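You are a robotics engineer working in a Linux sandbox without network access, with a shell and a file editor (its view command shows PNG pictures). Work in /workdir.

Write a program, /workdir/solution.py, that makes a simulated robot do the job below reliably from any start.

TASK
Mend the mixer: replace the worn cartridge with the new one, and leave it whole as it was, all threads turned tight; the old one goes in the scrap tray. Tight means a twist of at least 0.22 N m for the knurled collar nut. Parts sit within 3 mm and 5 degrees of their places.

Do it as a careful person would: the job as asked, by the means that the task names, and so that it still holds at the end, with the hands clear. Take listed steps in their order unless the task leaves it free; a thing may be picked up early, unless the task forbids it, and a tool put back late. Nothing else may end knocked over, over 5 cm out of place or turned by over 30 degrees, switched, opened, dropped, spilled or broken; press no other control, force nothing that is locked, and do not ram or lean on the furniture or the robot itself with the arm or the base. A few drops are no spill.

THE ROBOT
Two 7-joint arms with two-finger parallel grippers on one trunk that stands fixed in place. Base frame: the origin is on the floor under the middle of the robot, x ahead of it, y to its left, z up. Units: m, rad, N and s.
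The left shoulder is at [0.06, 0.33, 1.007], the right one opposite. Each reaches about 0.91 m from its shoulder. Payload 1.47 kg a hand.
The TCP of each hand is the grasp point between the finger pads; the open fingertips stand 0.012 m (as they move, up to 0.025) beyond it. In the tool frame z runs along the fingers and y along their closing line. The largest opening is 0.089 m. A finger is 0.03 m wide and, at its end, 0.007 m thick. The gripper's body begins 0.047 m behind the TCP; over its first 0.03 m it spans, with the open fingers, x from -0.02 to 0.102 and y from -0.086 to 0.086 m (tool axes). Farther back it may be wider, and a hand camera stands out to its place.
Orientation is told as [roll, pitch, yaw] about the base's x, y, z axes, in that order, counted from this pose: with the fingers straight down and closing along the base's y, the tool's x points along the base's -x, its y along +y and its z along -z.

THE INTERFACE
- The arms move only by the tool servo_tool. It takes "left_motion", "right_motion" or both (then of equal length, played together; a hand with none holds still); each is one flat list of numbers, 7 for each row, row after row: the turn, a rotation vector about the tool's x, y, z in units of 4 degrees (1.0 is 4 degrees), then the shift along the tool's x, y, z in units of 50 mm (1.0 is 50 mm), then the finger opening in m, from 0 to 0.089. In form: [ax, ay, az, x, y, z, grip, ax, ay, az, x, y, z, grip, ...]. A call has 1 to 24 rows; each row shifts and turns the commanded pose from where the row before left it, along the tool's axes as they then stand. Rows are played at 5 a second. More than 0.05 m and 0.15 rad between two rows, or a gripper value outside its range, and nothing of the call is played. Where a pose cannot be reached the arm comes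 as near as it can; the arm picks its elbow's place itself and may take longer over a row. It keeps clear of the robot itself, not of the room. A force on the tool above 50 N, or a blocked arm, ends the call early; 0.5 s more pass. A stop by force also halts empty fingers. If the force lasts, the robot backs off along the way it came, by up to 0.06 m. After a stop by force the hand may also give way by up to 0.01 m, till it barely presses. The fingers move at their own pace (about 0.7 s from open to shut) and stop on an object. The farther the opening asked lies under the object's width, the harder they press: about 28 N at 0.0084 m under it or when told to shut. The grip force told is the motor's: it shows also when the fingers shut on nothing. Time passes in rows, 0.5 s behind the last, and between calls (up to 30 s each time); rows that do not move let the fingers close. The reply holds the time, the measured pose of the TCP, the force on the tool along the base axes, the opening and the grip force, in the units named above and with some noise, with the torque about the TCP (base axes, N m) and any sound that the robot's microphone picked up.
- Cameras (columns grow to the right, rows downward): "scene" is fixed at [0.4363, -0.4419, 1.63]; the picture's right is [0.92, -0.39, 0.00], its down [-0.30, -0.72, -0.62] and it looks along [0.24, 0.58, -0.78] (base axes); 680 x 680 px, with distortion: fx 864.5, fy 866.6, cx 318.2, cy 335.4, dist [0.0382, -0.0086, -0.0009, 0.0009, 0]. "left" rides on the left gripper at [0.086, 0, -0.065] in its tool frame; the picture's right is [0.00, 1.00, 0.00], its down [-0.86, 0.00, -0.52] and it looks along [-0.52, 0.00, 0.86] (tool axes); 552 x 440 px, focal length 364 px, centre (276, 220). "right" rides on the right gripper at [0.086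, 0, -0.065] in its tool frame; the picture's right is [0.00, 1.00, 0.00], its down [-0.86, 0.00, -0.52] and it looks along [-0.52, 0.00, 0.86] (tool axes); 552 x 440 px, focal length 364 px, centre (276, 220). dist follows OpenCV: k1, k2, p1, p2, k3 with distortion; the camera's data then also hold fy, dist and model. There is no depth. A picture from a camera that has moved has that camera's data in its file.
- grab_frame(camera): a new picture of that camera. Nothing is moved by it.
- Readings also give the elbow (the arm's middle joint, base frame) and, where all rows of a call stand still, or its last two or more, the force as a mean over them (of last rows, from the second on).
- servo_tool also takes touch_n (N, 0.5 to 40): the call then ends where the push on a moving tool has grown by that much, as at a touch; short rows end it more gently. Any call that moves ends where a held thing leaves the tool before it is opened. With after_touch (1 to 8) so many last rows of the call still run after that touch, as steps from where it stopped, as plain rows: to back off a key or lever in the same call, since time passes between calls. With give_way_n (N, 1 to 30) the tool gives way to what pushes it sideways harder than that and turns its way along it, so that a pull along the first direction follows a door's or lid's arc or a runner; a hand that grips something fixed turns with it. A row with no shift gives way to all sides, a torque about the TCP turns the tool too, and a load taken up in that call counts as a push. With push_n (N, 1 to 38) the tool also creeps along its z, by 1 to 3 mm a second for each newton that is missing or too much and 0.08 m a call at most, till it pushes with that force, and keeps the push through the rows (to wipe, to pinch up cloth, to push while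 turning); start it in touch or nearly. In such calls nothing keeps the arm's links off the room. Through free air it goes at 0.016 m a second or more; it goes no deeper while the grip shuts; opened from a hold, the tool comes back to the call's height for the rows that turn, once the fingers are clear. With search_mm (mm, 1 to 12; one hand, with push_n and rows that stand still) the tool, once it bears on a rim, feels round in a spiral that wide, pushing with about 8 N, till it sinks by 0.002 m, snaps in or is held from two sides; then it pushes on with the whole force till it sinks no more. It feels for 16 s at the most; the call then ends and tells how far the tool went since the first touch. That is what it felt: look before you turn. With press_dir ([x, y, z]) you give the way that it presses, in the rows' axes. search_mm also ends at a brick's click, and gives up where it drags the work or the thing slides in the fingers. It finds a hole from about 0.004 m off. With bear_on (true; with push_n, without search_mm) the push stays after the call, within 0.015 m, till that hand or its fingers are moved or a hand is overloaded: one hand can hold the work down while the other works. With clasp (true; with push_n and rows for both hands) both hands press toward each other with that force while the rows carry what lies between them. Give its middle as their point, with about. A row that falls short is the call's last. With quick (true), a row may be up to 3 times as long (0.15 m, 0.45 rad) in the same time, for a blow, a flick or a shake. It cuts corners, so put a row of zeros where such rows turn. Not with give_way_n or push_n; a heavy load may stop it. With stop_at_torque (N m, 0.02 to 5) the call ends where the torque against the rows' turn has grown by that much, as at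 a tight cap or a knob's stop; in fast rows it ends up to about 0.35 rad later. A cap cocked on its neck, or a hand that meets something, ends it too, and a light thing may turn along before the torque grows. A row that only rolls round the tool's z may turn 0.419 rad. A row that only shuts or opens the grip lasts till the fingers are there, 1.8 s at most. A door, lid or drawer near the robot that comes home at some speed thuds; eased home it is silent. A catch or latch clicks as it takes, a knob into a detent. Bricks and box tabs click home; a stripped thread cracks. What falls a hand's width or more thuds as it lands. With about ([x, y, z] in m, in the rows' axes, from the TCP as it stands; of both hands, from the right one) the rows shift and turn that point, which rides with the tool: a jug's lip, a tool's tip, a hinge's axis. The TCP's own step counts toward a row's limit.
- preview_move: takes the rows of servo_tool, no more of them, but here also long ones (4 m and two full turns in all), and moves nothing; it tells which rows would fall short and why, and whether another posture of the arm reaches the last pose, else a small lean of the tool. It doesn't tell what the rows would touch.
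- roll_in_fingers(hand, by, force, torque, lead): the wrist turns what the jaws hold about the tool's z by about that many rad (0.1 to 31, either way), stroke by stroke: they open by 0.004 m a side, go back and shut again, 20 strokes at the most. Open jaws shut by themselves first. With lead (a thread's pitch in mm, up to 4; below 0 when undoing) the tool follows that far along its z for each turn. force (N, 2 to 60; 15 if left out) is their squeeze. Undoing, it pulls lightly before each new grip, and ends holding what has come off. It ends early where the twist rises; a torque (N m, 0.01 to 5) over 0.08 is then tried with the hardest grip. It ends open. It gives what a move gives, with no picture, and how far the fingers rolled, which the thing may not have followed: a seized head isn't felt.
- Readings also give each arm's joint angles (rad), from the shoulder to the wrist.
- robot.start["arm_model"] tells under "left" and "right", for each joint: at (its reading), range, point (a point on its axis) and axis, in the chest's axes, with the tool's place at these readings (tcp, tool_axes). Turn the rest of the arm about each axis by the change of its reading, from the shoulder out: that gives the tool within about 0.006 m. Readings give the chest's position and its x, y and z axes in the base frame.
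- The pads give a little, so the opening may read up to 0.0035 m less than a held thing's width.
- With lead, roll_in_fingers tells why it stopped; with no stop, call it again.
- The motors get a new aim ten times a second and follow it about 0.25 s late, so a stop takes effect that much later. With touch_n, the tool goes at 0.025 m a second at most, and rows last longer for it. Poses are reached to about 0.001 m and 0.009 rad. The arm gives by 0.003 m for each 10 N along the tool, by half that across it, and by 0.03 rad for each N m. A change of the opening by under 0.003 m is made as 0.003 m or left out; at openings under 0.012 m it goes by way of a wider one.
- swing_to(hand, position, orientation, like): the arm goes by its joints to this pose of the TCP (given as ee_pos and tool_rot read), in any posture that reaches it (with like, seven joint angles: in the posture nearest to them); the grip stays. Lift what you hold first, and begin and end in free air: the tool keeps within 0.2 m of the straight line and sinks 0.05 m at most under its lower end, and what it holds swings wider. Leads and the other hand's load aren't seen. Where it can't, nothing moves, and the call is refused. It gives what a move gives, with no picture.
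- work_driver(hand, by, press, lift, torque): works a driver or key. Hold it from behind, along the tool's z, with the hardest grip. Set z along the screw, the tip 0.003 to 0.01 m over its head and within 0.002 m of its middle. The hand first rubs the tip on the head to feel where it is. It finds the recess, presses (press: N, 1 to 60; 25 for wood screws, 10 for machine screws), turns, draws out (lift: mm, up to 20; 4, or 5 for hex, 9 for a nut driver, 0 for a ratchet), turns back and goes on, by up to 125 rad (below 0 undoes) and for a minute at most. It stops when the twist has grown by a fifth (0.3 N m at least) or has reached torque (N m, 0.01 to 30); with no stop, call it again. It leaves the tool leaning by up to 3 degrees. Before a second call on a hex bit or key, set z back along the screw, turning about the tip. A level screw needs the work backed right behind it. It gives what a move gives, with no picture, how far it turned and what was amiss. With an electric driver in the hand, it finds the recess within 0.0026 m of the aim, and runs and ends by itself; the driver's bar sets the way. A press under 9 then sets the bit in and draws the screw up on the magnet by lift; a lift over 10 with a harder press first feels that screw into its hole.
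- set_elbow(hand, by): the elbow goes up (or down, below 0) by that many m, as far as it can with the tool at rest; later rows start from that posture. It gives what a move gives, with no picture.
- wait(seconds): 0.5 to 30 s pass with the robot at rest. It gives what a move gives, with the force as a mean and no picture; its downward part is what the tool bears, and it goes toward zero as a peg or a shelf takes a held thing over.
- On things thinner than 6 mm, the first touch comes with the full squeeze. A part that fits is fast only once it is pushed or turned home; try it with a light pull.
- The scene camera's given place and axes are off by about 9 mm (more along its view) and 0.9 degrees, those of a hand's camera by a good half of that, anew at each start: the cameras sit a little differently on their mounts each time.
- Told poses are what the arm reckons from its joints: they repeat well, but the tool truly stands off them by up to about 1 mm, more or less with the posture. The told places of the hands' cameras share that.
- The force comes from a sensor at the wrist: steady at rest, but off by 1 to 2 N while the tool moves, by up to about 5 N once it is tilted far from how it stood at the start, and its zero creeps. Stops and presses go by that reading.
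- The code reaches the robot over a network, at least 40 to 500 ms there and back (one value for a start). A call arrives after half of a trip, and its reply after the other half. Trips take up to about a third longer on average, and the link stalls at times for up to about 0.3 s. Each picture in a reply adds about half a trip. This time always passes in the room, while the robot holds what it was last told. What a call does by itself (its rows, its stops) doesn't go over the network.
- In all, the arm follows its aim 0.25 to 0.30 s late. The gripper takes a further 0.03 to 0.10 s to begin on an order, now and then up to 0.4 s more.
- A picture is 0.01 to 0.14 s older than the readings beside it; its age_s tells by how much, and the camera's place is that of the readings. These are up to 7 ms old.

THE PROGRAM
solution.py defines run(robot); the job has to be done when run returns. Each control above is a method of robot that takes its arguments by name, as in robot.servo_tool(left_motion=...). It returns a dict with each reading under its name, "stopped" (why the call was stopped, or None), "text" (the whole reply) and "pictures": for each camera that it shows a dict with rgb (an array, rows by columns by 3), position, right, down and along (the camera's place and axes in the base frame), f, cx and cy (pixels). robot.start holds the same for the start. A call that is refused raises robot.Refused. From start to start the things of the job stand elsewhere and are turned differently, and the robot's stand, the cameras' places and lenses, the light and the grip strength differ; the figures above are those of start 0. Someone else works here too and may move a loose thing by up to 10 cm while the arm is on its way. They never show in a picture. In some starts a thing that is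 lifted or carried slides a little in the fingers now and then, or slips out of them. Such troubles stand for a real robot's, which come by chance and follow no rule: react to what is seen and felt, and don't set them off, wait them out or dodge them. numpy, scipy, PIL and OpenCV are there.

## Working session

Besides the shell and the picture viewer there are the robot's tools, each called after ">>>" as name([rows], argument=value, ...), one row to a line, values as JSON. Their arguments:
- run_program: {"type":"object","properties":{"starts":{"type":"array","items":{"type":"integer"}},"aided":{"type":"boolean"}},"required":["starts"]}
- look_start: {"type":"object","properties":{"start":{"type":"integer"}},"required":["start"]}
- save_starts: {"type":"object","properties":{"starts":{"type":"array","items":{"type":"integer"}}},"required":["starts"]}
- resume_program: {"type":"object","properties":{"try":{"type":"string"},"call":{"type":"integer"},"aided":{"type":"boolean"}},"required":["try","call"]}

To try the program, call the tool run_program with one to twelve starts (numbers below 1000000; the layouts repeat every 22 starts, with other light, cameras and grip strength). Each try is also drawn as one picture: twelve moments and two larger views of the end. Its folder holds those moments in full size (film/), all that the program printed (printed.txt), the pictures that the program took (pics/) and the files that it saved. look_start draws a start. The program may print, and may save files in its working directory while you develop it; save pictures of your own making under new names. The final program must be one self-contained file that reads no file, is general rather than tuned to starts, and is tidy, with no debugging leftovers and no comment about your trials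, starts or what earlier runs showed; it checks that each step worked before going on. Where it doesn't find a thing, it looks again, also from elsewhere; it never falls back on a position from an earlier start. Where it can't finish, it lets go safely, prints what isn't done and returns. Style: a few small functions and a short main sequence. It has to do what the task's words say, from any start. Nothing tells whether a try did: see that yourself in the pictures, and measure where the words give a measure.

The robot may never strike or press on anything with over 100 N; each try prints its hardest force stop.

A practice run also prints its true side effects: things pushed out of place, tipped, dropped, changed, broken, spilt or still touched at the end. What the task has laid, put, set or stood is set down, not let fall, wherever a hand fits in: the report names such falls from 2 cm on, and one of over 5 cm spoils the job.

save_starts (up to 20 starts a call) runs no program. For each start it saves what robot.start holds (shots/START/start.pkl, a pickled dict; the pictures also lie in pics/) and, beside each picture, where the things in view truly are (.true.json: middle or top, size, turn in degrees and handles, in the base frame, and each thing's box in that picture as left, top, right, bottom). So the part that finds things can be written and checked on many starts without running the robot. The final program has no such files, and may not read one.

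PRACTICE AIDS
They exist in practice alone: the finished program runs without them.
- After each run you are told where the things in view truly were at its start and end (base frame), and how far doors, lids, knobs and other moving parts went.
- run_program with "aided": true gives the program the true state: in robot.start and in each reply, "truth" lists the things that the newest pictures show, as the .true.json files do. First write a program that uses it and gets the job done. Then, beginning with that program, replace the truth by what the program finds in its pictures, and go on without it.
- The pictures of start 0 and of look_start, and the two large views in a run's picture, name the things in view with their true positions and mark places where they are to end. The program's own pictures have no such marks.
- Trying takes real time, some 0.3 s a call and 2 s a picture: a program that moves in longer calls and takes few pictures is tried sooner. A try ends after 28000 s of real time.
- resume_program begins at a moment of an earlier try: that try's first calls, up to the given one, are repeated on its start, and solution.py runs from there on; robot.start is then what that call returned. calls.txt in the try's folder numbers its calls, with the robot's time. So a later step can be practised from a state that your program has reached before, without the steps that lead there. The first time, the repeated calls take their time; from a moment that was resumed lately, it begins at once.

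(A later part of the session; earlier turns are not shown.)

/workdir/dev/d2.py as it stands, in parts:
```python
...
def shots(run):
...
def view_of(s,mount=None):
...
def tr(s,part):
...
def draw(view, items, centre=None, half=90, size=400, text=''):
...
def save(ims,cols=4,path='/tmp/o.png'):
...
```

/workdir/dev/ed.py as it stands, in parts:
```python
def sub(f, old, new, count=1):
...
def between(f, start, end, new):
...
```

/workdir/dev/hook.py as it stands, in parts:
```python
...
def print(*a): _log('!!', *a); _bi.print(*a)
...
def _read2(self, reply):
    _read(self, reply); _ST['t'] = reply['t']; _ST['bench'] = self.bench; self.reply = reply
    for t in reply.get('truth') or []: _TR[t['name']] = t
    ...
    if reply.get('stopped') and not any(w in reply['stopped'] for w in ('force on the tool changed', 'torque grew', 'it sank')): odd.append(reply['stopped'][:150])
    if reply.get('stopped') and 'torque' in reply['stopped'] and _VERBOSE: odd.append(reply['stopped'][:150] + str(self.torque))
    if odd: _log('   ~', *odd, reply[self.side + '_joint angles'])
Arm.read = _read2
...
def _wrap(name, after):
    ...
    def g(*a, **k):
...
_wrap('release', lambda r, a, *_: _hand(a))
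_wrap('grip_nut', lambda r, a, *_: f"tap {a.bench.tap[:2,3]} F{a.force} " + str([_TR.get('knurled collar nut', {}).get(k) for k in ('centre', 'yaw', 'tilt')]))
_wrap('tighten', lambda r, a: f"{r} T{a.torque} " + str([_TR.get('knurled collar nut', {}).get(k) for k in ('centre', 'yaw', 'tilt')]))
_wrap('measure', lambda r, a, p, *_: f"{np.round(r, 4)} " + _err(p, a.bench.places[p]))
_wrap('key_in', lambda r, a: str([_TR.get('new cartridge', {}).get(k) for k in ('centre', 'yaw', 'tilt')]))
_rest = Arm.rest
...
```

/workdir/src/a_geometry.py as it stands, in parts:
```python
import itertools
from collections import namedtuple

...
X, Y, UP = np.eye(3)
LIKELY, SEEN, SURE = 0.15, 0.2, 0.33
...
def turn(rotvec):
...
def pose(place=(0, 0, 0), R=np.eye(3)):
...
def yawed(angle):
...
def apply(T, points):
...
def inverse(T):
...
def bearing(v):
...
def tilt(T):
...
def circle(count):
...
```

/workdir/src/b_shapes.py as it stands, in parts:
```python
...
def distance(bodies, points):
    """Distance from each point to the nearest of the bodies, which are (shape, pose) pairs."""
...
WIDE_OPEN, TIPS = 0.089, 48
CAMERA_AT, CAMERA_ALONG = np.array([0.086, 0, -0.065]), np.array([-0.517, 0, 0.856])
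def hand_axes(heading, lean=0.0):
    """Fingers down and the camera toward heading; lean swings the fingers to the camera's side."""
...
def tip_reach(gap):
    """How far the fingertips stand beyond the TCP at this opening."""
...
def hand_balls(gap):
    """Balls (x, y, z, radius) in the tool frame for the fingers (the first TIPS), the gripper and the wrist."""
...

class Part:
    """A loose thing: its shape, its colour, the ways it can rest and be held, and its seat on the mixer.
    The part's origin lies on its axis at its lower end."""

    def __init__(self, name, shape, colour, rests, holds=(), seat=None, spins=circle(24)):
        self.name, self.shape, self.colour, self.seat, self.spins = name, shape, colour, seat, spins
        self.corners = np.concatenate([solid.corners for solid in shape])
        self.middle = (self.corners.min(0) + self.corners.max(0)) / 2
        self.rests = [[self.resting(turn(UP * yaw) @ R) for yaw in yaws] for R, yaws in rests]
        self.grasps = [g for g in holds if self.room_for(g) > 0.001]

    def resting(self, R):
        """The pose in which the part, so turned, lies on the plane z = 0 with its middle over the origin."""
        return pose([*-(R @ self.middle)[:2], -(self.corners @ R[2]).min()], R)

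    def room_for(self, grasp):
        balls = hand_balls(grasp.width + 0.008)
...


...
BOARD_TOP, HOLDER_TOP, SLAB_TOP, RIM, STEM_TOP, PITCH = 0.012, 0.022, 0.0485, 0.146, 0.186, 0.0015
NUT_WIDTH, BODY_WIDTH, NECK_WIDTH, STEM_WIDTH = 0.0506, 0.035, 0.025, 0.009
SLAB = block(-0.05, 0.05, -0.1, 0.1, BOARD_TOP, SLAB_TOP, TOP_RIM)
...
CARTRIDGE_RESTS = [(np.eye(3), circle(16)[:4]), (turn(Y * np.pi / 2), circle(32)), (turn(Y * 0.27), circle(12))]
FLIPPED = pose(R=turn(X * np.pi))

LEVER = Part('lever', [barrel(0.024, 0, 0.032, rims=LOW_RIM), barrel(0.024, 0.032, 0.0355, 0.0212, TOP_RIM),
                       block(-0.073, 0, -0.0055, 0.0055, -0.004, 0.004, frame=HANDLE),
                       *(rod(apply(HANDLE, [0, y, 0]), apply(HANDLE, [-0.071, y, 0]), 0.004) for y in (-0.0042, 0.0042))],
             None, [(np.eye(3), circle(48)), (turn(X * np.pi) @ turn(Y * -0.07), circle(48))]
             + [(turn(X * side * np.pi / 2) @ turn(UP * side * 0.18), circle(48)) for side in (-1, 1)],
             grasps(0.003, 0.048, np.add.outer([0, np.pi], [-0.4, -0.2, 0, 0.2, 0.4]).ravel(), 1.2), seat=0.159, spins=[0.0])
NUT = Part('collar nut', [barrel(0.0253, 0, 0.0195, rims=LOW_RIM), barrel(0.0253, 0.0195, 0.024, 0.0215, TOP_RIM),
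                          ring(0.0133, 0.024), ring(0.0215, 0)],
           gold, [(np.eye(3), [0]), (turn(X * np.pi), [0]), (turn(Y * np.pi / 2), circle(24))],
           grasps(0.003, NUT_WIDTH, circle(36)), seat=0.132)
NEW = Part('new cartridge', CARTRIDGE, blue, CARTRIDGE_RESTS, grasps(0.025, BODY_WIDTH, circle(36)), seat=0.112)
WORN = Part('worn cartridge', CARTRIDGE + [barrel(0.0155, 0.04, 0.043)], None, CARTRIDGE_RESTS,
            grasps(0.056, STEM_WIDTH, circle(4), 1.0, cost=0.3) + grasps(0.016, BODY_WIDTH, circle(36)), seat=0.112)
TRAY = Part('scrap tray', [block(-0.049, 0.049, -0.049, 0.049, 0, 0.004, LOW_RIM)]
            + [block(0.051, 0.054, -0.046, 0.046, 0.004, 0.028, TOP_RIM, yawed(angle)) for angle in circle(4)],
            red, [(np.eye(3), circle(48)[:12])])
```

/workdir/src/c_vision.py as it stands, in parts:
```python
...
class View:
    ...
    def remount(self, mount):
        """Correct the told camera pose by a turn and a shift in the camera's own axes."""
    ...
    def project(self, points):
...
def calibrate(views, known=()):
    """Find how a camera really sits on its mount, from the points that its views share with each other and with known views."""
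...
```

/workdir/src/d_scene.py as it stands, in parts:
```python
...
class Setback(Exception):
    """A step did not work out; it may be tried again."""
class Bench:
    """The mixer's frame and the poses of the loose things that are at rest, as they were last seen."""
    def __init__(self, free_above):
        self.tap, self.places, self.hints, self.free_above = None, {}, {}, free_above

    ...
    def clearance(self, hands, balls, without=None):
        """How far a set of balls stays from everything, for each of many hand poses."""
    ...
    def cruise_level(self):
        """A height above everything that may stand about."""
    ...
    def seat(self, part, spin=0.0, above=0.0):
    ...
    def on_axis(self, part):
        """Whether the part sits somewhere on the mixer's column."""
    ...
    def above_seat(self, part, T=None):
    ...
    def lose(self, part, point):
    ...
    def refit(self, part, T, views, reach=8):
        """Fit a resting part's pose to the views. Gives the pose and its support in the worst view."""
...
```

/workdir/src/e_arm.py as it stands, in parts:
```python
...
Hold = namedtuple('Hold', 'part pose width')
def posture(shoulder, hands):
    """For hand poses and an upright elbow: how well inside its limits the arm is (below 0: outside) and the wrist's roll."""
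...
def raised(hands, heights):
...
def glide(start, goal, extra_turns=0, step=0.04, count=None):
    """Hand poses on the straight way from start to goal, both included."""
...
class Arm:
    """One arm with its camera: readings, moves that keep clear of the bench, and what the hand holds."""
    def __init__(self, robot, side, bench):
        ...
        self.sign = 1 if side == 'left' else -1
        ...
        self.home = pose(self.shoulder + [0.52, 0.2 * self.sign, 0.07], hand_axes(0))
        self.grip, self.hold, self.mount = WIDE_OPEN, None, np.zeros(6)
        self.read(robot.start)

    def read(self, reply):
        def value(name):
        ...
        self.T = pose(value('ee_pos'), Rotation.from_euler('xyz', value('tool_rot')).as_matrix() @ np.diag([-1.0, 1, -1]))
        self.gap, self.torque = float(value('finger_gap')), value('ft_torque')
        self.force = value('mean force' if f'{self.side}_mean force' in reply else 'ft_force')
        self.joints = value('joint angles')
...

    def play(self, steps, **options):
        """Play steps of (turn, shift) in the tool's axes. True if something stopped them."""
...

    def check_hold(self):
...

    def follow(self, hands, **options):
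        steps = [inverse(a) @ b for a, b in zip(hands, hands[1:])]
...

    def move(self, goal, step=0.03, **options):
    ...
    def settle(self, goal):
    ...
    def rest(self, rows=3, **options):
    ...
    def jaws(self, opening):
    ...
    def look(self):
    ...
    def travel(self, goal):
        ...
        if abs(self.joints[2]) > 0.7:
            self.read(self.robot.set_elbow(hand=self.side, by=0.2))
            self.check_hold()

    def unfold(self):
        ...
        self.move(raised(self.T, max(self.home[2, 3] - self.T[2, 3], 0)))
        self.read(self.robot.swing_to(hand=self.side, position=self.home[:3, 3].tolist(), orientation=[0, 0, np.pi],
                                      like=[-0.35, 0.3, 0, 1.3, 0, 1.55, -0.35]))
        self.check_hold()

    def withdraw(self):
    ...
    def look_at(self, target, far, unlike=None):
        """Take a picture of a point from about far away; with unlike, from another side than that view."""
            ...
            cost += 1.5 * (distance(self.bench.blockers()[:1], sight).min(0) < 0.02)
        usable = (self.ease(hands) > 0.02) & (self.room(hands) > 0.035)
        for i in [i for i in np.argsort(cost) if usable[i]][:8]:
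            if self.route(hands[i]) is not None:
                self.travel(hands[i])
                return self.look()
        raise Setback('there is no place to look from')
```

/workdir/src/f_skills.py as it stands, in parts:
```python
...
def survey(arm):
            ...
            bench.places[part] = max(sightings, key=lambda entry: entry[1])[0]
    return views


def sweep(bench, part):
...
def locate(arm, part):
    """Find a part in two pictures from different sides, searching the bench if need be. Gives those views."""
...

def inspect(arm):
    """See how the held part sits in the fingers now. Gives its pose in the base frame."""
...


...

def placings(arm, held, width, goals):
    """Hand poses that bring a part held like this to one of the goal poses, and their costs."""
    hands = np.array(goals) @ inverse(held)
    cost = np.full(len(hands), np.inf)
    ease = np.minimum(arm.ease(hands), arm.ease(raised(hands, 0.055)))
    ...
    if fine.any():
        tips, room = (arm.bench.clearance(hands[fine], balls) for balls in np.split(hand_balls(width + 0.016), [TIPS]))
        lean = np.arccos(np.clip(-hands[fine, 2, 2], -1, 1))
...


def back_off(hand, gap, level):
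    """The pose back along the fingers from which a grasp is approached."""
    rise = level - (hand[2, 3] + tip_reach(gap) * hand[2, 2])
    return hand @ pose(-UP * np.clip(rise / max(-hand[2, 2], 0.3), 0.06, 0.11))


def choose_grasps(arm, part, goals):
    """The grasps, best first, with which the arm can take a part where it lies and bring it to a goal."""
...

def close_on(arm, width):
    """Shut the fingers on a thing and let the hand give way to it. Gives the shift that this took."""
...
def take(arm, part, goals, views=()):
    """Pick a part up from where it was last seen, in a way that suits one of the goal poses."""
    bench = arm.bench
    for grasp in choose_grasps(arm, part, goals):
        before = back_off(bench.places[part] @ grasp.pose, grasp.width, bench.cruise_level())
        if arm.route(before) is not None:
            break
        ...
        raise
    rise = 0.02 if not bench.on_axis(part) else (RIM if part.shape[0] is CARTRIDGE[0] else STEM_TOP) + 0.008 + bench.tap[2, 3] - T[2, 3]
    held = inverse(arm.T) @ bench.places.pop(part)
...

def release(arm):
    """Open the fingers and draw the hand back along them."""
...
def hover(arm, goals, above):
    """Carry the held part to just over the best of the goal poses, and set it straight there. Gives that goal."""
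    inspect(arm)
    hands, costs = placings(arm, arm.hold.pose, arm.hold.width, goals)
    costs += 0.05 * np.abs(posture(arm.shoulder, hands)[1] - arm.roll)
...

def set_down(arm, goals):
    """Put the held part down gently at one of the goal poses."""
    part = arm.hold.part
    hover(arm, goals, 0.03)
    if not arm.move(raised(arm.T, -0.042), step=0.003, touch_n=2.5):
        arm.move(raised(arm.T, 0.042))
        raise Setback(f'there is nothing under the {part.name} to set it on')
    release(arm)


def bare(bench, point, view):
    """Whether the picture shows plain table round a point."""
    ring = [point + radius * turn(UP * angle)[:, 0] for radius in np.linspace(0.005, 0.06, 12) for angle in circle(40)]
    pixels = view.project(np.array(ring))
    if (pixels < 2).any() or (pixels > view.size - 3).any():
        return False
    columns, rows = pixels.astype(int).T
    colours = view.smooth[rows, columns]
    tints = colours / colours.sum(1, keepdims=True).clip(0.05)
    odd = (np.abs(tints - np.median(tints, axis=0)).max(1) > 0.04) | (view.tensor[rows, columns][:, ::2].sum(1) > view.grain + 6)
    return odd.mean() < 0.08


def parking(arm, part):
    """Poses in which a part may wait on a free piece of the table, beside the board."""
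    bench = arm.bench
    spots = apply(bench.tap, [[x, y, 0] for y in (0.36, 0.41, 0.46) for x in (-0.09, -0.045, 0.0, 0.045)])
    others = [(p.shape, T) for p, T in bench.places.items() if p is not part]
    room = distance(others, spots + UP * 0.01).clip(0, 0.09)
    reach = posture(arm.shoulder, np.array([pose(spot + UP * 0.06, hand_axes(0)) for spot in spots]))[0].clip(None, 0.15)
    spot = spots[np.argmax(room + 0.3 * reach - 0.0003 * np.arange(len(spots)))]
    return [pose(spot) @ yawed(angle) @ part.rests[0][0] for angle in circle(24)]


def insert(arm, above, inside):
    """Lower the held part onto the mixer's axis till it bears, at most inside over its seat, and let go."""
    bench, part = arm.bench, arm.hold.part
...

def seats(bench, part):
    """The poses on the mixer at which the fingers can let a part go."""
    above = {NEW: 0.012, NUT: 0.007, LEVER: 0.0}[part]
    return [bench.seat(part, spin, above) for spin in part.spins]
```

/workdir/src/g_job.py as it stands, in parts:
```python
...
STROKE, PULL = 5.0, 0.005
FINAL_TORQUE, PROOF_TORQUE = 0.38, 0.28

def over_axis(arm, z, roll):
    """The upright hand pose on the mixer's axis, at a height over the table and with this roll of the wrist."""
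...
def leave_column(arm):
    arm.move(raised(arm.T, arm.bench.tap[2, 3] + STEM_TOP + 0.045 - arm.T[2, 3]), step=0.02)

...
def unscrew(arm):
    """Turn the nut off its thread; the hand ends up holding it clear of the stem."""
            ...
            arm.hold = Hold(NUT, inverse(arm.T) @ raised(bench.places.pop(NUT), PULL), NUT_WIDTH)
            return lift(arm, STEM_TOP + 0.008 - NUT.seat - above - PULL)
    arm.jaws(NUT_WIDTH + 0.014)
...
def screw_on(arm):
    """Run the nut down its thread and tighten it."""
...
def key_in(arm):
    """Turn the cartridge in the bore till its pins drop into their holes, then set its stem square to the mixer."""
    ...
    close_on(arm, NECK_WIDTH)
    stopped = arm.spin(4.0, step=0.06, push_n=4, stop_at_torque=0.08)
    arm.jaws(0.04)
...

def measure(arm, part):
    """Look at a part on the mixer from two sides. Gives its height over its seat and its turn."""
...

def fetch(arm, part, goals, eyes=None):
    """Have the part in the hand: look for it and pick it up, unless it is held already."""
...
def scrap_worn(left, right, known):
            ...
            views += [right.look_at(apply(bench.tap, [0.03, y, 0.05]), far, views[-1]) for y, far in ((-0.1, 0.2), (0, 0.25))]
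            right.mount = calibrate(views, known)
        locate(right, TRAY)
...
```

```bash
cd /workdir; grep -hE "0\.889\]" runs/01[0-6]*/log.txt | grep -oE "0\.889\] y-?[0-9]+" | sort | uniq -c; dev/lg 023_start48 150 | grep -E "key_in|inspect.*(new ca|collar)" | cut -c1-70 | tail -8; grep -h heard runs/0*/log.txt | grep -oE "heard[^\[]{0,25}" | sort | uniq -c; python3 - <<'E'
exec(open('/workdir/dev/d2.py').read())
S=shots('023_start48'); ims=[]
for s in S:
    t=tr(s,NEW)
    if t and t['tilt']>80 and ('locate' in s['tag'] or 'take' in s['tag']) and len(ims)<20:
        v=view_of(s); px=v.project(np.array(t['centre']))
        if np.linalg.norm(px-v.size/2)<120: ims.append(draw(v,[],t['centre'],half=75,size=400))
S=shots('023_start44')
save(ims[:3]+[draw(view_of(S[i]),[],[0.68,0.12,0.87],half=75,size=400) for i in (20,)],4)
im=cv2.imread('/workdir/start0/pics/000_scene.png'); o=cv2.imread('/tmp/o.png')
cv2.imwrite('/tmp/o.png',o)
E
```

```text
      1 0.889] y-24
      1 0.889] y-25
     17 0.889] y-90
      2 0.889] y-91
      2 0.889] y-96
435 inspect[23] new ca true [0.56, 0.371, 0.777] y94 t90 err [ 0.1 0.2
446 inspect[24] new ca true [0.679, 0.119, 0.94] y-72 t0 err [-0.8 0.1
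454 inspect[25] new ca true [0.68, 0.12, 0.917] y-72 t1 err [-0.4 0.2 
459 inspect[26] new ca true [0.679, 0.12, 0.898] y-71 t0 err [-0.2 0.2
491 key_in[26] [[0.679, 0.12, 0.889], -90.0, 0] 
535 inspect[32] collar true [0.589, 0.581, 0.772] y-141 t0 err [-0.9 0
542 inspect[33] collar true [0.68, 0.12, 0.958] y174 t0 err [-1.3 0.7 
552 inspect[34] collar true [0.68, 0.12, 0.891] y174 t0 err [-1. 0.8 0
      7 heard: pop 
      1 heard: snap 
```

View /tmp/o.png

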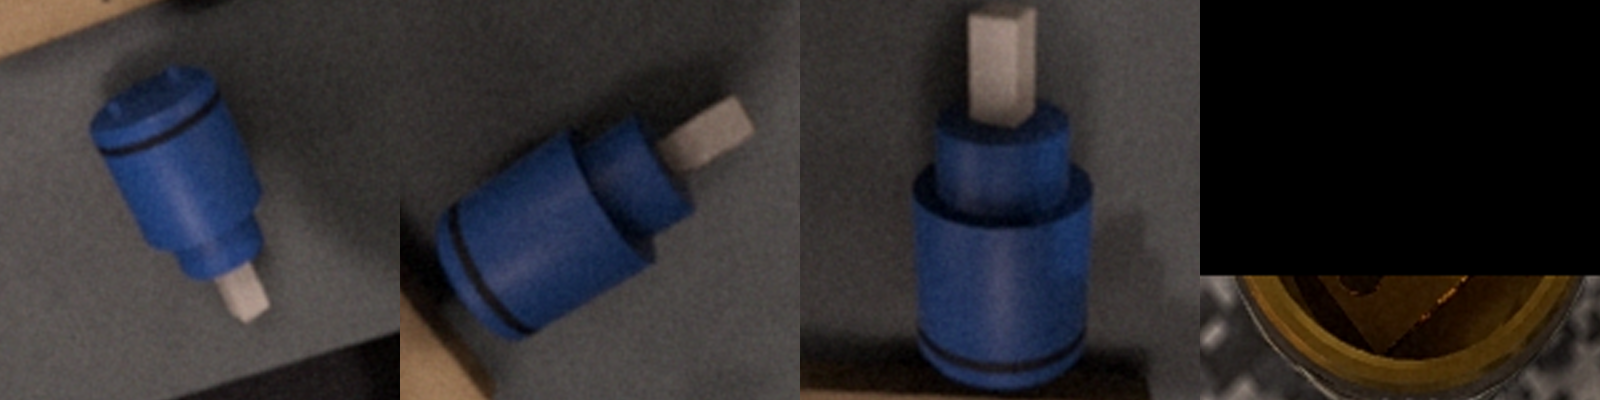

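```bash
cd /workdir; grep -hoE "STOP[^|]{0,170}" runs/01[0-6]*/log.txt | sed -E 's/[0-9.]+//g' | sort | uniq -c | sort -rn | cut -c1-190 | head -8
python3 - <<'E'
exec(open('/workdir/dev/ed.py').read())
between('e',"    def play(","    def follow(",'''    def order(self, control, **arguments):
        """Call one of the robot's controls, and notice if a held thing has gone. True if the call was stopped."""
        try:
            reply = getattr(self.robot, control)(**arguments)
        except self.robot.Refused as refusal:
            raise Setback(f'the robot refused a move ({refusal})') from refusal
        self.read(reply)
        if self.hold and self.gap < self.hold.width - 0.005:
            (part, held, _), self.hold = self.hold, None
            self.bench.lose(part, apply(self.T @ held, part.middle))
            self.move(raised(self.T, 0.02), step=0.01, touch_n=5)
            raise Setback(f'the {part.name} slipped out of the fingers')
        return bool(reply['stopped'])

    def play(self, steps, **options):
        """Play steps of (turn, shift) in the tool's axes. True if something stopped them."""
        rows = np.c_[np.array(steps, float) / np.repeat([np.radians(4), 0.05], 3), np.full(len(steps), self.grip)]
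        return any(self.order('servo_tool', **{f'{self.side}_motion': rows[first:first + 24].ravel().tolist()}, **options)
                   for first in range(0, len(rows), 24))

''')
sub('e','''            self.read(self.robot.set_elbow(hand=self.side, by=0.2))
            self.check_hold()
''','''            self.order('set_elbow', hand=self.side, by=0.2)
''')
sub('e','''        self.read(self.robot.swing_to(hand=self.side, position=self.home[:3, 3].tolist(), orientation=[0, 0, np.pi],
                                      like=[-0.35, 0.3, 0, 1.3, 0, 1.55, -0.35]))
        self.check_hold()
''','''        self.order('swing_to', hand=self.side, position=self.home[:3, 3].tolist(), orientation=[0, 0, np.pi],
                   like=[-0.35, 0.3, 0, 1.3, 0, 1.55, -0.35])
''')
sub('e','''        self.grip, self.hold, self.mount = WIDE_OPEN, None, np.zeros(6)
''','''        self.grip, self.hold, self.mount, self.heard = WIDE_OPEN, None, np.zeros(6), ''
''')
sub('e','''        self.gap, self.torque = float(value('finger_gap')), value('ft_torque')
''','''        self.gap = float(value('finger_gap'))
        self.heard += str(reply.get('heard', ''))
''')
sub('e','''                self.travel(hands[i])
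                return self.look()''','''                self.travel(hands[i])
                if self.hold is None and self.grip < WIDE_OPEN:
                    self.jaws(WIDE_OPEN)
                return self.look()''')
sub('e',"usable = (self.ease(hands) > 0.02) & (self.room(hands) > 0.035)","usable = (self.ease(hands) > 0.02) & (self.room(hands, WIDE_OPEN) > 0.035)")
sub('d',"self.tap, self.places, self.hints, self.free_above = None, {}, {}, free_above","self.tap, self.places, self.hints, self.taken, self.free_above = None, {}, {}, [], free_above")

between('f',"def choose_grasps(","def close_on(",'''def choose_grasps(arm, part, T, goals, most=5):
    """The grasps, best first, with which the arm can take a part that lies at T and bring it to a goal."""
    bench = arm.bench
    grasps = [g for g in part.grasps if (T @ g.pose)[2, 2] < -0.35 and abs((T @ g.pose)[2, 1]) < 0.5]
    hands = np.array([T @ grasp.pose for grasp in grasps]).reshape(-1, 4, 4)
    befores = np.array([back_off(hand, bench.cruise_level()) for hand in hands]).reshape(-1, 4, 4)
    ease = np.min([arm.ease(poses) for poses in (hands, befores, raised(hands, 0.045))], axis=0)
    costs = ([grasp.cost for grasp in grasps] + np.arccos(np.clip(-hands[:, 2, 2], -1, 1)) + 2 * np.abs(hands[:, 2, 1])
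             + 2 * (0.25 - ease).clip(0) + 0.03 * np.abs(posture(arm.shoulder, hands)[1] - arm.roll))
    ranked = []
    for i in [i for i in np.argsort(costs) if ease[i] > 0]:
        if len(ranked) >= most and costs[i] > ranked[most - 1][0] - 0.3:
            break
        grasp = grasps[i]
        balls = np.r_[hand_balls(grasp.width + 0.02), hand_balls(grasp.width)[:TIPS]]
        room = bench.clearance(glide(befores[i], hands[i], count=5), balls, without=part).min()
        if room > 0.001:
            cost = costs[i] + 30 * max(0.012 - room, 0) + placings(arm, Hold(part, inverse(grasp.pose), grasp.width), goals)[1].min()
            if np.isfinite(cost):
                ranked = sorted(ranked + [(cost, grasp)], key=lambda entry: entry[0])
    return [grasp for _, grasp in ranked[:most]]


''')
sub('f','''def placings(arm, held, width, goals):
    """Hand poses that bring a part held like this to one of the goal poses, and their costs."""
    hands = np.array(goals) @ inverse(held)
''','''def placings(arm, hold, goals):
    """Hand poses that bring a part held like this to the goal poses, and their costs."""
    part, held, width = hold
    hands = np.array(goals) @ inverse(held)
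''')
sub('f',"arm.bench.clearance(hands[fine], balls) for","arm.bench.clearance(hands[fine], balls, part) for")
sub('f',"placings(arm, arm.hold.pose, arm.hold.width, goals)","placings(arm, arm.hold, goals)")
sub('f','''def back_off(hand, gap, level):
    """The pose back along the fingers from which a grasp is approached."""
    rise = level - (hand[2, 3] + tip_reach(gap) * hand[2, 2])
''','''def back_off(hand, level):
    """The pose back along the fingers from which a grasp is approached."""
    rise = level - apply(hand, UP * tip_reach(0))[2]
''')
sub('f','''    for grasp in choose_grasps(arm, part, goals):
        before = back_off(bench.places[part] @ grasp.pose, grasp.width, bench.cruise_level())
''','''    for grasp in choose_grasps(arm, part, bench.places[part], goals):
        before = back_off(bench.places[part] @ grasp.pose, bench.cruise_level())
''')
between('f',"    rise = 0.02 if not bench.on_axis(part)","def release(",'''    rise = part.clear_at + bench.tap[2, 3] - T[2, 3] if bench.on_axis(part) else 0
    held = inverse(arm.T) @ T
    del bench.places[part]
    arm.hold = Hold(part, pose(-Y * apply(held, apply(grasp.pose, UP * 0.015))[1]) @ held, grasp.width)
    lift(arm, max(rise, 0.02))


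def lift(arm, rise):
    """Lift what the hand holds, with less force than would lift the mixer."""
    start, part = arm.T, arm.hold.part
    for pull in (7, 11, 15):
        if not arm.move(raised(start, rise), step=0.004, touch_n=pull):
            return
    arm.move(start, step=0.004, touch_n=15)
    release(arm)
    raise Setback(f'the {part.name} does not lift off')


''')
between('f',"def set_down(","def insert(",'''def set_down(arm, goals):
    """Put the held part down gently at one of the goal poses."""
    part = arm.hold.part
    goal = hover(arm, goals, 0.03)
    over = arm.T
    touched = arm.move(raised(over, -0.042), step=0.003, touch_n=2.5)
    if not touched or (inspect(arm) - goal)[2, 3] > 0.015:
        arm.move(over)
        arm.bench.taken.append(goal[:3, 3])
        raise Setback(f'the {part.name} does not come to rest there')
    release(arm)


def parking(arm, part, rests):
    """Poses in which a part may wait on a free piece of the table, beside the board."""
    bench = arm.bench
    spots = apply(bench.tap, [[x, y * arm.sign, 0] for y in (0.36, 0.41, 0.46) for x in (-0.06, -0.01, 0.04)])
    others = [(p.shape, T) for p, T in bench.places.items() if p is not part] + [(NUT.shape, pose(spot)) for spot in bench.taken]
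    room = distance(others, spots + UP * 0.01).clip(0, 0.09)
    reach = posture(arm.shoulder, np.array([pose(spot + UP * 0.06, hand_axes(0)) for spot in spots]))[0].clip(None, 0.15)
    spot = spots[np.argmax(room + 0.3 * reach - 0.0003 * np.arange(len(spots)))]
    return [pose(spot) @ yawed(angle) @ rest[0] for rest in rests for angle in circle(24)]


def fetch(arm, part, goals, views):
    """Pick up a part that was just located. If it lies awkwardly for the goals, lay it down another way first."""
    bench = arm.bench
    if not choose_grasps(arm, part, bench.places[part], goals, most=1):
        stops = [T for T in parking(arm, part, part.rests)[::2] if choose_grasps(arm, part, T, goals, most=1)]
        take(arm, part, stops or parking(arm, part, part.rests), views)
        set_down(arm, stops or parking(arm, part, part.rests))
        views = locate(arm, part)
    take(arm, part, goals, views)


''')
between('f',"def insert(",None,'''def seats(bench, part):
    """The poses on the mixer at which the fingers can let a part go."""
    return [bench.seat(part, spin, part.let_go_at) for spin in part.spins]


def insert(arm):
    """Lower the held part onto the mixer's axis till it is in, feeling for the way if it meets a rim, and let go."""
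    bench, part = arm.bench, arm.hold.part
    above = part.clear_at - part.seat - part.let_go_at
    hover(arm, seats(bench, part), above)
    arm.move(raised(arm.T, -above - part.let_go_at - 0.004), step=0.003, touch_n=4)
    for searches_left in (2, 1, 0):
        if bench.above_seat(part, inspect(arm)) < part.in_at:
            return release(arm)
        if searches_left:
            arm.rest(push_n=8, search_mm=5, press_dir=(-arm.T[2, :3]).tolist())
    lift(arm, above)
    raise Setback(f'the {part.name} does not go in')
''')
between('b',"class Part:","    def resting(",'''class Part:
    """A loose thing: its shape, its colour, and the ways it can rest and be held. Its origin lies on its axis
    at its lower end. On the mixer, that end has its seat and is clear of the rest at these heights over the table;
    it can be let go at let_go_at over its seat, and is in below in_at."""

    def __init__(self, name, shape, colour, rests, holds=(), seat=None, clear_at=None, let_go_at=0.0, in_at=0.0, spins=circle(24)):
        self.name, self.shape, self.colour, self.spins = name, shape, colour, spins
        self.seat, self.clear_at, self.let_go_at, self.in_at = seat, clear_at, let_go_at, in_at
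        self.corners = np.concatenate([solid.corners for solid in shape])
        self.middle = (self.corners.min(0) + self.corners.max(0)) / 2
        self.rests = [[self.resting(turn(UP * yaw) @ R) for yaw in yaws] for R, yaws in rests]
        self.grasps = [g for g in holds if self.room_for(g) > 0.001]

''')
sub('b',"1.2), seat=0.159, spins=[0.0])","1.2),\n             seat=0.159, clear_at=STEM_TOP + 0.008, in_at=0.006, spins=[0.0])")
sub('b',"circle(36)), seat=0.132)","circle(36)), seat=0.132, clear_at=STEM_TOP + 0.008, let_go_at=0.007, in_at=0.0105)")
sub('b',"grasps(0.025, BODY_WIDTH, circle(36)), seat=0.112)","grasps(0.025, BODY_WIDTH, circle(36)),\n           seat=0.112, clear_at=RIM + 0.008, let_go_at=0.012, in_at=0.022)")
sub('b',"grasps(0.016, BODY_WIDTH, circle(36)), seat=0.112)","grasps(0.016, BODY_WIDTH, circle(36)),\n            seat=0.112, clear_at=RIM + 0.008)")
sub('b',"FLIPPED = pose(R=turn(X * np.pi))\n","")
sub('g',"lift(arm, STEM_TOP + 0.008 - NUT.seat - above - PULL)","lift(arm, NUT.clear_at - NUT.seat - above - PULL)")
sub('g',"FINAL_TORQUE, PROOF_TORQUE = 0.38, 0.28","FINAL_TORQUE, PROOF_TORQUE = 0.42, 0.3")
sub('g',"stop_at_torque=0.08)","stop_at_torque=0.12)")
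between('g',"def fetch(",None,'''def press_home(arm):
    """Press on the lever's hub from above till it snaps onto the stem."""
    top = LEVER.seat + 0.0355 + tip_reach(0.016)
    over = over_axis(arm, top + 0.03, np.clip(arm.roll, -2, 2))
    arm.travel(over)
    arm.jaws(0.016)
    arm.move(raised(over, -0.035), step=0.003, touch_n=3)
    for push in (25, 36):
        if not lever_is_fast(arm):
            arm.rest(10, push_n=push)
    arm.move(over)
    if not lever_is_fast(arm):
        raise Setback('the lever does not snap home')


def lever_is_fast(arm):
    return arm.heard.rfind('snap') > arm.heard.rfind('pop')


def take_off(left, part):
    """Take the lever or the nut off the mixer and park it."""
    bench = left.bench
    if left.hold is None:
        views = () if part in bench.places else locate(left, part)
        if not bench.on_axis(part):
            return
        if part is NUT and bench.above_seat(NUT) < NUT.in_at:
            unscrew(left)
        else:
            take(left, part, parking(left, part, part.rests[:1]), views)
    set_down(left, parking(left, part, part.rests[:1]))


def calibrate_right(left, right, known):
    """Learn how the right camera is mounted, from views of the mixer that overlap with the known ones."""
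    tap = left.bench.tap
    left.withdraw()
    views = [right.look_at(apply(tap, [0, -0.05, 0.05]), 0.3)]
    for y, far in (-0.1, 0.2), (0, 0.25):
        views.append(right.look_at(apply(tap, [0.03, y, 0.05]), far, unlike=views[-1]))
    right.mount = calibrate(views, known)


def in_tray(bench):
    x, y, z = apply(inverse(bench.places[TRAY]) @ bench.places[WORN], WORN.middle)
    return max(abs(x), abs(y)) < 0.04 and z < 0.046


def tray_places(bench):
    return [pose(apply(bench.places[TRAY], UP * 0.004)) @ yawed(angle) @ rest[0] for rest in WORN.rests[:2] for angle in circle(24)]


def scrap_worn(right):
    """Draw the worn cartridge out and put it into the tray."""
    bench = right.bench
    if right.hold is None:
        locate(right, TRAY)
        views = () if bench.on_axis(WORN) else locate(right, WORN)
        if in_tray(bench):
            return
        fetch(right, WORN, tray_places(bench), views)
    hover(right, tray_places(bench), 0.05)
    bench.places[TRAY], support = bench.refit(TRAY, bench.places[TRAY], [right.look()])
    if support < LIKELY:
        locate(right, TRAY)
    set_down(right, tray_places(bench))
    views = locate(right, WORN)
    if not in_tray(bench) or max(bench.refit(TRAY, bench.places[TRAY], [view])[1] for view in views) < LIKELY:
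        raise Setback('the worn cartridge is not in the tray')


def put_on(left, part):
    """Fetch a part and set it on the mixer, unless it is there already."""
    bench = left.bench
    if left.hold is None:
        views = locate(left, part)
        T = inverse(bench.tap) @ bench.places[part]
        is_straight = tilt(T) < 0.08 and (part is not LEVER or abs(bearing(T[:3, 0])) < 0.05)
        if bench.on_axis(part) and bench.above_seat(part) < part.in_at and is_straight:
            return
        fetch(left, part, seats(bench, part), views)
    insert(left)


def fit_new(left):
    put_on(left, NEW)
    key_in(left)
    if measure(left, NEW)[0] > 0.002:
        raise Setback('the new cartridge does not sit down')


def fit_nut(left):
    put_on(left, NUT)
    screw_on(left)
    if measure(left, NUT)[0] > 0.004:
        unscrew(left)
        raise Setback('the collar nut jammed before it was down')


def fit_lever(left):
    put_on(left, LEVER)
    press_home(left)
    above, angle = measure(left, LEVER)
    if above > 0.003 or abs(angle) > 0.06:
        raise Setback('the lever does not sit as it did')


def attempt(step, *arguments):
    for tries_left in range(7, -1, -1):
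        try:
            return step(*arguments)
        except Setback as setback:
            print(f'{setback}; {"trying again" if tries_left else "giving up"}')
            if not tries_left:
                raise


def stand_clear(arm):
    """Set down whatever the hand still holds, and draw the arm back."""
    with contextlib.suppress(Setback):
        if arm.hold:
            set_down(arm, parking(arm, arm.hold.part, arm.hold.part.rests))
    with contextlib.suppress(Setback):
        if arm.hold:
            arm.move(raised(arm.T, -0.3), step=0.005, touch_n=3)
            release(arm)
    with contextlib.suppress(Setback):
        arm.withdraw()


def run(robot):
    bench = Bench(free_above=robot.start['chest position'][2])
    left, right = Arm(robot, 'left', bench), Arm(robot, 'right', bench)
    steps = [('bringing the right arm up', right.unfold), ('bringing the left arm up', left.unfold),
             ('finding the mixer', survey, left),
             ('taking the lever off', take_off, left, LEVER),
             ('unscrewing the collar nut', take_off, left, NUT),
             ('looking with the right hand', calibrate_right, left, right),
             ('scrapping the worn cartridge', scrap_worn, right),
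             ('drawing the right arm back', right.withdraw),
             ('fitting the new cartridge', fit_new, left),
             ('tightening the collar nut', fit_nut, left),
             ('refitting the lever', fit_lever, left)]
    try:
        while steps:
            attempt(*steps[0][1:])
            del steps[0]
    except Setback:
        print('not done:', ', '.join(step[0] for step in steps))
    stand_clear(left)
    stand_clear(right)
''')
sub('g',"def calibrate_right(left, right, known):","def calibrate_right(left, right):")
sub('g',"calibrate(views, known)","calibrate(views, left.bench.views)")
sub('f',"""[0]
    return views
""","""[0]
    bench.views = views
""")
sub('d',"""        self.tap, self.places, self.hints, self.taken, self.free_above = None, {}, {}, [], free_above
""","""        self.free_above, self.tap, self.views = free_above, None, []
        self.places, self.hints, self.taken = {}, {}, []
""")
sub('a',"import itertools\n","import contextlib\nimport itertools\n")
E
python3 - <<'E'
p='/workdir/dev/hook.py'; s=open(p).read()
s=s.replace("    if reply.get('stopped') and 'torque' in reply['stopped'] and _VERBOSE: odd.append(reply['stopped'][:150] + str(self.torque))\n","")
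s=s.replace("f\"{r} T{a.torque} \"","f\"{r} \"").replace("*odd, reply[self.side + '_joint angles'])","*odd, reply[self.side + '_joint angles'] if 'heard' not in reply else '')")
s=s.replace("f\"tap {a.bench.tap[:2,3]} F{a.force} \"","f\"tap {a.bench.tap[:2,3]} \"")
s=s.replace("_wrap('key_in'","_wrap('press_home', lambda r, a: str([_TR.get('tap lever', {}).get(k) for k in ('centre', 'yaw', 'tilt')]))\n_wrap('key_in'")
open(p,'w').write(s)
E
dev/build
```

```text
      6 STOP stopped in row  (left hand): the force on the tool changed 
      4 STOP stopped in row  (left hand): it sank and bears again, or is
      2 STOP stopped in row  (right hand): the force on the tool changed
      2 STOP stopped in row  (left hand): the torque grew by the amount 
      1 STOP stopped in row  (left hand): the held thing left the tool; 
1479 solution.py
```

>>> run_program(starts=[46,47,49,50], aided=true)

```text
start 46: the program ran to its end; ended at 717 s after 410 calls; force stops 0; side effects: none; picture: runs/025_start46/film.png
truly, at the start (base frame, m): new cartridge middle [0.681, 0.233, 0.789], turned 108.0 degrees; knurled collar nut middle [0.68, 0.07, 0.884], turned -90.0 degrees; tap lever middle [0.644, 0.07, 0.921], turned -90.0 degrees; scrap tray inside top [0.755, -0.162, 0.756], turned -90.0 degrees
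truly, at the end (base frame, m): knurled collar nut middle [0.681, 0.07, 0.885], turned 177.0 degrees; tap lever middle [0.645, 0.07, 0.921], turned -91.0 degrees; worn cartridge middle [0.76, -0.164, 0.793], turned -105.0 degrees; scrap tray inside top [0.755, -0.162, 0.756], turned -90.0 degrees
the lever does not lift off; trying again

start 47: the program ran to its end; ended at 690 s after 404 calls; force stops 0; side effects: none; picture: runs/025_start47/film.png
truly, at the start (base frame, m): new cartridge middle [0.572, 0.121, 0.777], turned 122.0 degrees; knurled collar nut middle [0.68, 0.07, 0.884], turned -90.0 degrees; tap lever middle [0.644, 0.07, 0.921], turned -90.0 degrees; scrap tray inside top [0.755, -0.162, 0.756], turned -90.0 degrees
truly, at the end (base frame, m): knurled collar nut middle [0.68, 0.07, 0.885], turned 161.0 degrees; tap lever middle [0.644, 0.07, 0.921], turned -90.0 degrees
truly, parts that move: laser bracket slides from 0 (shut) to 160 (open) mm: -0 at the start, -0 to -0 on the way, -0 at the end
the collar nut slipped out of the fingers; trying again

start 49: the program ran to its end; ended at 94 s after 50 calls; force stops 0; side effects: none; picture: runs/025_start49/film.png
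truly, at the start (base frame, m): new cartridge middle [0.57, 0.207, 0.777], turned 88.0 degrees; knurled collar nut middle [0.68, 0.07, 0.884], turned -90.0 degrees; tap lever middle [0.644, 0.07, 0.921], turned -90.0 degrees; scrap tray inside top [0.755, -0.162, 0.756], turned -90.0 degrees
truly, at the end (base frame, m): new cartridge middle [0.57, 0.207, 0.777], turned 88.0 degrees; knurled collar nut middle [0.68, 0.07, 0.884], turned -90.0 degrees; tap lever middle [0.644, 0.07, 0.921], turned -89.0 degrees; scrap tray inside top [0.755, -0.162, 0.756], turned -90.0 degrees
the lever does not lift off; trying again
the lever cannot be taken as it lies; trying again
the lever cannot be taken as it lies; trying again
the lever cannot be taken as it lies; trying again
the lever cannot be taken as it lies; trying again
the lever cannot be taken as it lies; trying again
the lever cannot be taken as it lies; trying again
the lever cannot be taken as it lies; giving up
not done: taking the lever off, unscrewing the collar nut, looking with the right hand, scrapping the worn cartridge, drawing the right arm back, fitting the new cartridge, tightening the collar nut, refitting the lever

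start 50: the program ran to its end; ended at 800 s after 404 calls; force stops 0; side effects: none; picture: runs/025_start50/film.png
truly, at the start (base frame, m): new cartridge middle [0.574, 0.312, 0.757], turned 79.0 degrees; knurled collar nut middle [0.68, 0.07, 0.884], turned -90.0 degrees; tap lever middle [0.644, 0.07, 0.921], turned -90.0 degrees; scrap tray inside top [0.755, -0.162, 0.756], turned -90.0 degrees
truly, at the end (base frame, m): knurled collar nut middle [0.68, 0.07, 0.885], turned -168.0 degrees; tap lever middle [0.644, 0.07, 0.921], turned -90.0 degrees; worn cartridge middle [0.757, -0.161, 0.793], turned -105.0 degrees; scrap tray inside top [0.755, -0.162, 0.756], turned -90.0 degrees
```

```bash
cd /workdir; dev/lg 025_start49 150 | head -5; tail -n +38 runs/025_start49/calls.txt | head -12 | tr '\n' ';'; echo; dev/lg 025_start46 150 | head -6;  for s in 46 47 50; do dev/lg 025_start$s 150 | grep -E "key_in|snap|search|slipped|tighten|press_home|measure" | cut -c1-100; done
```

```text
61 survey[8] tap [0.6801 0.0693 0.7397] -0.1 mount [-2.8 0.7 0.1 1.3 -2.9 3.1] ['lever', 'collar nut', 'worn cartridge', 'new cartridge', 'scrap tray'
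83 ~ heard: pop 
84 ~ heard: snap 
87 release[8] l p[0.6671 0.0663 0.9763] lean10 roll2.10/2.25 g0.0640 
87 !! the lever does not lift off; trying again
38 73.2 s servo_tool;39 75.1 s servo_tool;40 76.4 s servo_tool;41 77.2 s servo_tool;42 78.5 s servo_tool;43 79.8 s servo_tool;44 81.2 s servo_tool;45 82.6 s servo_tool;46 84.1 s servo_tool;47 85.6 s servo_tool;48 87.3 s servo_tool;49 93.4 s servo_tool;
67 survey[8] tap [0.6803 0.07 0.7373] -0.1 mount [ 6.2 -13. 3. 2.1 -1.6 10.8] ['lever', 'collar nut', 'worn cartridge', 'new cartridge', 'scrap tray']
88 ~ heard: pop 
93 release[8] l p[0.6688 0.0654 0.975 ] lean10 roll2.11/2.25 g0.0641 
93 !! the lever does not lift off; trying again
110 take[8] l p[0.6817 0.0699 0.9589] lean11 roll2.11/2.26 g0.0480 
110 inspect[9] lever true [0.644, 0.068, 0.948] y-88 t0 err [ 3.7 2.6 -4.3] y-91 t1 in hand [33.5 13.9 9.4] sup 0.39 
417 key_in[28] [[0.681, 0.07, 0.889], 91.0, 0] 
429 measure[30] [0.0014 0.023 ] new ca true [0.681, 0.07, 0.889] y91 t0 err [ 0.1 0.2 -1.3] y-89 t0 
628 tighten[36] True [[0.681, 0.07, 0.885], 177.0, 0] 
643 measure[38] [0.0028 0. ] collar true [0.681, 0.07, 0.885] y177 t0 err [ 0.1 -0.2 -0.9] y-90 t0 
696 ~ heard: snap 
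697 press_home[44] [[0.645, 0.07, 0.921], -91.0, 0] 
710 measure[46] [ 0.0001 -0.0135] lever true [0.645, 0.07, 0.921] y-91 t0 err [ 0.8 0.3 -1.7] y-91 t
215 ~ stopped in row 15 (left hand): the held thing left the tool; the commanded pose is now the mea
216 !! the collar nut slipped out of the fingers; trying again
389 key_in[29] [[0.68, 0.071, 0.889], 90.0, 0] 
400 measure[31] [0.0005 0.0232] new ca true [0.68, 0.071, 0.889] y90 t0 err [ 0.6 -0.9 -1.7] y-89 t0
465 search 18s [-0.0004, 0.0003, -0.0005] 
604 tighten[38] True [[0.68, 0.07, 0.885], 161.0, 0] 
619 measure[40] [ 0.0009 -0. ] collar true [0.68, 0.07, 0.885] y161 t0 err [ 0.1 -0.3 -2.3] y-90 t0 
670 ~ heard: snap 
672 press_home[46] [[0.644, 0.07, 0.921], -90.0, 0] 
684 measure[48] [-0.0008 -0.0174] lever true [0.644, 0.07, 0.921] y-90 t0 err [ 0.6 0.3 -2.7] y-91 t
472 key_in[28] [[0.68, 0.07, 0.889], 90.0, 0] 
486 measure[30] [0.0012 0.0069] new ca true [0.68, 0.07, 0.889] y90 t0 err [ 0.4 -0.8 -0.6] y-90 t0 
697 tighten[36] True [[0.68, 0.07, 0.885], -167.0, 0] 
714 measure[38] [0.0023 0. ] collar true [0.68, 0.07, 0.885] y-168 t0 err [ 0.3 -0.5 -0.5] y-90 t0 
777 ~ heard: snap 
778 press_home[44] [[0.644, 0.07, 0.921], -90.0, 0] 
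793 measure[46] [-0.0002 -0.0076] lever true [0.644, 0.07, 0.921] y-90 t0 err [ 1.1 -0.1 -1.7] y-91 
```

```bash
cd /workdir; python3 - <<'E'
exec(open('/workdir/dev/ed.py').read())
between('f',"def lift(","def release(",'''def lift(arm, rise):
    """Lift what the hand holds. A short first tug undoes a snap fit, but cannot carry the mixer off."""
    start, part, unloaded = arm.T, arm.hold.part, arm.force[2]
    arm.move(raised(start, 0.005), step=0.001)
    arm.rest()
    if arm.force[2] > unloaded - 6 and any(not arm.move(raised(start, rise), step=0.004, touch_n=pull) for pull in (7, 11)):
        return
    arm.move(start, step=0.002, touch_n=25)
    release(arm)
    raise Setback(f'the {part.name} does not lift off')


''')
between('f',"    for searches_left in (2, 1, 0):",None,'''    for limit in (part.let_go_at + 0.0035, part.in_at):
        if bench.above_seat(part, inspect(arm)) < limit:
            return release(arm)
        arm.rest(push_n=8, search_mm=5, press_dir=(-arm.T[2, :3]).tolist())
    if bench.above_seat(part, inspect(arm)) < part.in_at:
        return release(arm)
    lift(arm, above)
    raise Setback(f'the {part.name} does not go in')
''')
sub('b',"let_go_at=0.007, in_at=0.0105)","let_go_at=0.007, in_at=0.016)")
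sub('b',"in_at=0.006, spins","let_go_at=0.001, in_at=0.007, spins")
sub('b',"NUT_WIDTH, BODY_WIDTH","NUT_TOP, LEVER_TOP = 0.156, 0.1945\nNUT_WIDTH, BODY_WIDTH")
sub('f',"def inspect(",'''def find(arm, part):
    """Locate a part, unless it still sits on the mixer untouched."""
    if part in arm.bench.untouched:
        arm.bench.untouched.remove(part)
        return ()
    return locate(arm, part)


def inspect(''')
sub('d',"self.places, self.hints, self.taken = {}, {}, []","self.places, self.hints, self.taken, self.untouched = {}, {}, [], {LEVER, NUT, WORN}")
sub('g',"views = () if part in bench.places else locate(left, part)","views = find(left, part)")
sub('g',"views = () if bench.on_axis(WORN) else locate(right, WORN)","views = find(right, WORN)")
between('g',"def measure(","def lever_is_fast",'''def touch_top(arm, expected, gap):
    """Set the fingertips, this far apart, down on the mixer's column. Gives how much higher than expected they meet it."""
    roll = np.clip(posture(arm.shoulder, arm.T)[1], -2.5, 2.5)
    if np.linalg.norm((arm.T - arm.bench.tap)[:2, 3]) > 0.004 or tilt(arm.T) < np.pi - 0.05:
        arm.travel(over_axis(arm, LEVER_TOP + 0.06, roll))
    over = over_axis(arm, expected + tip_reach(gap) + 0.016, roll)
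    arm.move(over, step=0.015)
    arm.jaws(gap)
    arm.settle(over)
    arm.move(raised(over, -0.028), step=0.002, touch_n=3)
    return arm.T[2, 3] - over[2, 3] + 0.016


def gauge_height(arm):
    """Correct the mixer's height, and the camera's with it, by a touch on the lever."""
    bench = arm.bench
    error = touch_top(arm, LEVER_TOP, 0.016)
    leave_column(arm)
    if abs(error) > 0.008:
        raise Setback('the lever is not where it was seen')
    bench.tap, bench.places = raised(bench.tap, error), {part: raised(T, error) for part, T in bench.places.items()}
    arm.mount[4:] -= error * CAMERA_ALONG[::2]
    for view in bench.views:
        view.remount(arm.mount)


def press_home(arm):
    """Press on the lever's hub from above till it snaps onto the stem."""
    touch_top(arm, LEVER_TOP, 0.016)
    for push in (25, 36):
        if not lever_is_fast(arm):
            arm.rest(10, push_n=push)
    leave_column(arm)
    if not lever_is_fast(arm):
        raise Setback('the lever does not snap home')


def sits_too_high(arm, expected, gap, margin):
    higher = touch_top(arm, expected, gap)
    leave_column(arm)
    if higher < -0.004:
        raise Setback('a part is missing on the mixer')
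    return higher > margin


''')
sub('g',"arm.bench.tap[2, 3] + STEM_TOP + 0.045 - arm.T[2, 3]","arm.bench.tap[2, 3] + LEVER_TOP + 0.045 - arm.T[2, 3]")
between('g',"def put_on(","def attempt(",'''def is_on(bench, part):
    """Whether the part was last seen sitting straight on the mixer."""
    T = inverse(bench.tap) @ bench.places[part]
    is_straight = tilt(T) < 0.08 and (part is not LEVER or abs(bearing(T[:3, 0])) < 0.06)
    return bench.on_axis(part) and bench.above_seat(part) < part.in_at and is_straight


def put_on(left, part):
    """Fetch a part and set it on the mixer, unless it is there already."""
    if left.hold is None:
        views = locate(left, part)
        if is_on(left.bench, part):
            return
        fetch(left, part, seats(left.bench, part), views)
    insert(left)


def fit_new(left):
    put_on(left, NEW)
    key_in(left)
    if sits_too_high(left, STEM_TOP, 0.0, 0.002):
        raise Setback('the new cartridge does not sit down')


def fit_nut(left):
    put_on(left, NUT)
    screw_on(left)
    if sits_too_high(left, NUT_TOP, 0.031, 0.003):
        unscrew(left)
        raise Setback('the collar nut jammed before it was down')


def fit_lever(left):
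    put_on(left, LEVER)
    press_home(left)
    locate(left, LEVER)
    if not is_on(left.bench, LEVER):
        raise Setback('the lever does not sit as it did')


''')
sub('g',"('finding the mixer', survey, left),","('finding the mixer', survey, left), ('gauging its height', gauge_height, left),")
E
python3 - <<'E'
p='/workdir/dev/hook.py'; s=open(p).read()
s=s.replace("_wrap('key_in'","_wrap('touch_top', lambda r, a, e, g: f'{e} {r*1000:.1f} tapz {a.bench.tap[2,3]:.4f} abs {(r+a.bench.tap[2,3]-0.74)*1000:.1f}')\n_wrap('key_in'")
open(p,'w').write(s)
E
dev/build; dev/lg 025_start47 150 | awk '$1>205 && $1<240'; dev/lg 025_start47 150 | awk '$1>400 && $1<470' | cut -c1-130
```

```text
1508 solution.py
211 inspect[13] collar true [0.679, 0.071, 0.945] y-170 t0 err [ 0.1 -0.2 -1.3] y-90 t1 in hand [ 0.6 -0.1 12.9] sup 0.68 
215 ~ stopped in row 15 (left hand): the held thing left the tool; the commanded pose is now the measured one [-0.091, 1.004, -0.372, 1.033, 0.332, 1.
216 !! the collar nut slipped out of the fingers; trying again
226 locate[15] collar true [0.72, 0.533, 0.752] y-155 t0 err [ 0. -1. -1.2] y-90 t1 sup [0.69, 0.66] 
412 locate[33] collar true [0.72, 0.533, 0.752] y-155 t0 err [-0. -0.9 -1.4] y-90 t1 sup [0.59, 0.7] 
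430 take[34] l p[0.7208 0.5323 0.789 ] lean10 roll-0.05/-0.06 g0.0508 
431 inspect[35] collar true [0.72, 0.532, 0.772] y-155 t0 err [ 1. -0.2 -0.9] y-90 t1 in hand [-2.8 0.5 17.1] sup 0.69 
436 inspect[36] collar true [0.679, 0.072, 0.959] y161 t1 err [ 1.5 -0.7 -1.4] y-135 t0 in hand [-2.7 -0. 17.3] sup 0.63 
447 inspect[37] collar true [0.679, 0.071, 0.895] y162 t0 err [ 1.2 -0.7 -0.7] y-135 t1 in hand [-2.3 -0.1 17.3] sup 0.63 
465 search 18s [-0.0004, 0.0003, -0.0005] 
466 inspect[38] collar true [0.679, 0.071, 0.891] y162 t0 err [ 1.4 -0.7 -1. ] y-138 t1 in hand [-1.8 -0.3 17. ] sup 0.65 
469 release[38] l p[0.6735 0.0842 0.9321] lean11 roll0.01/0.10 g0.0664 
```

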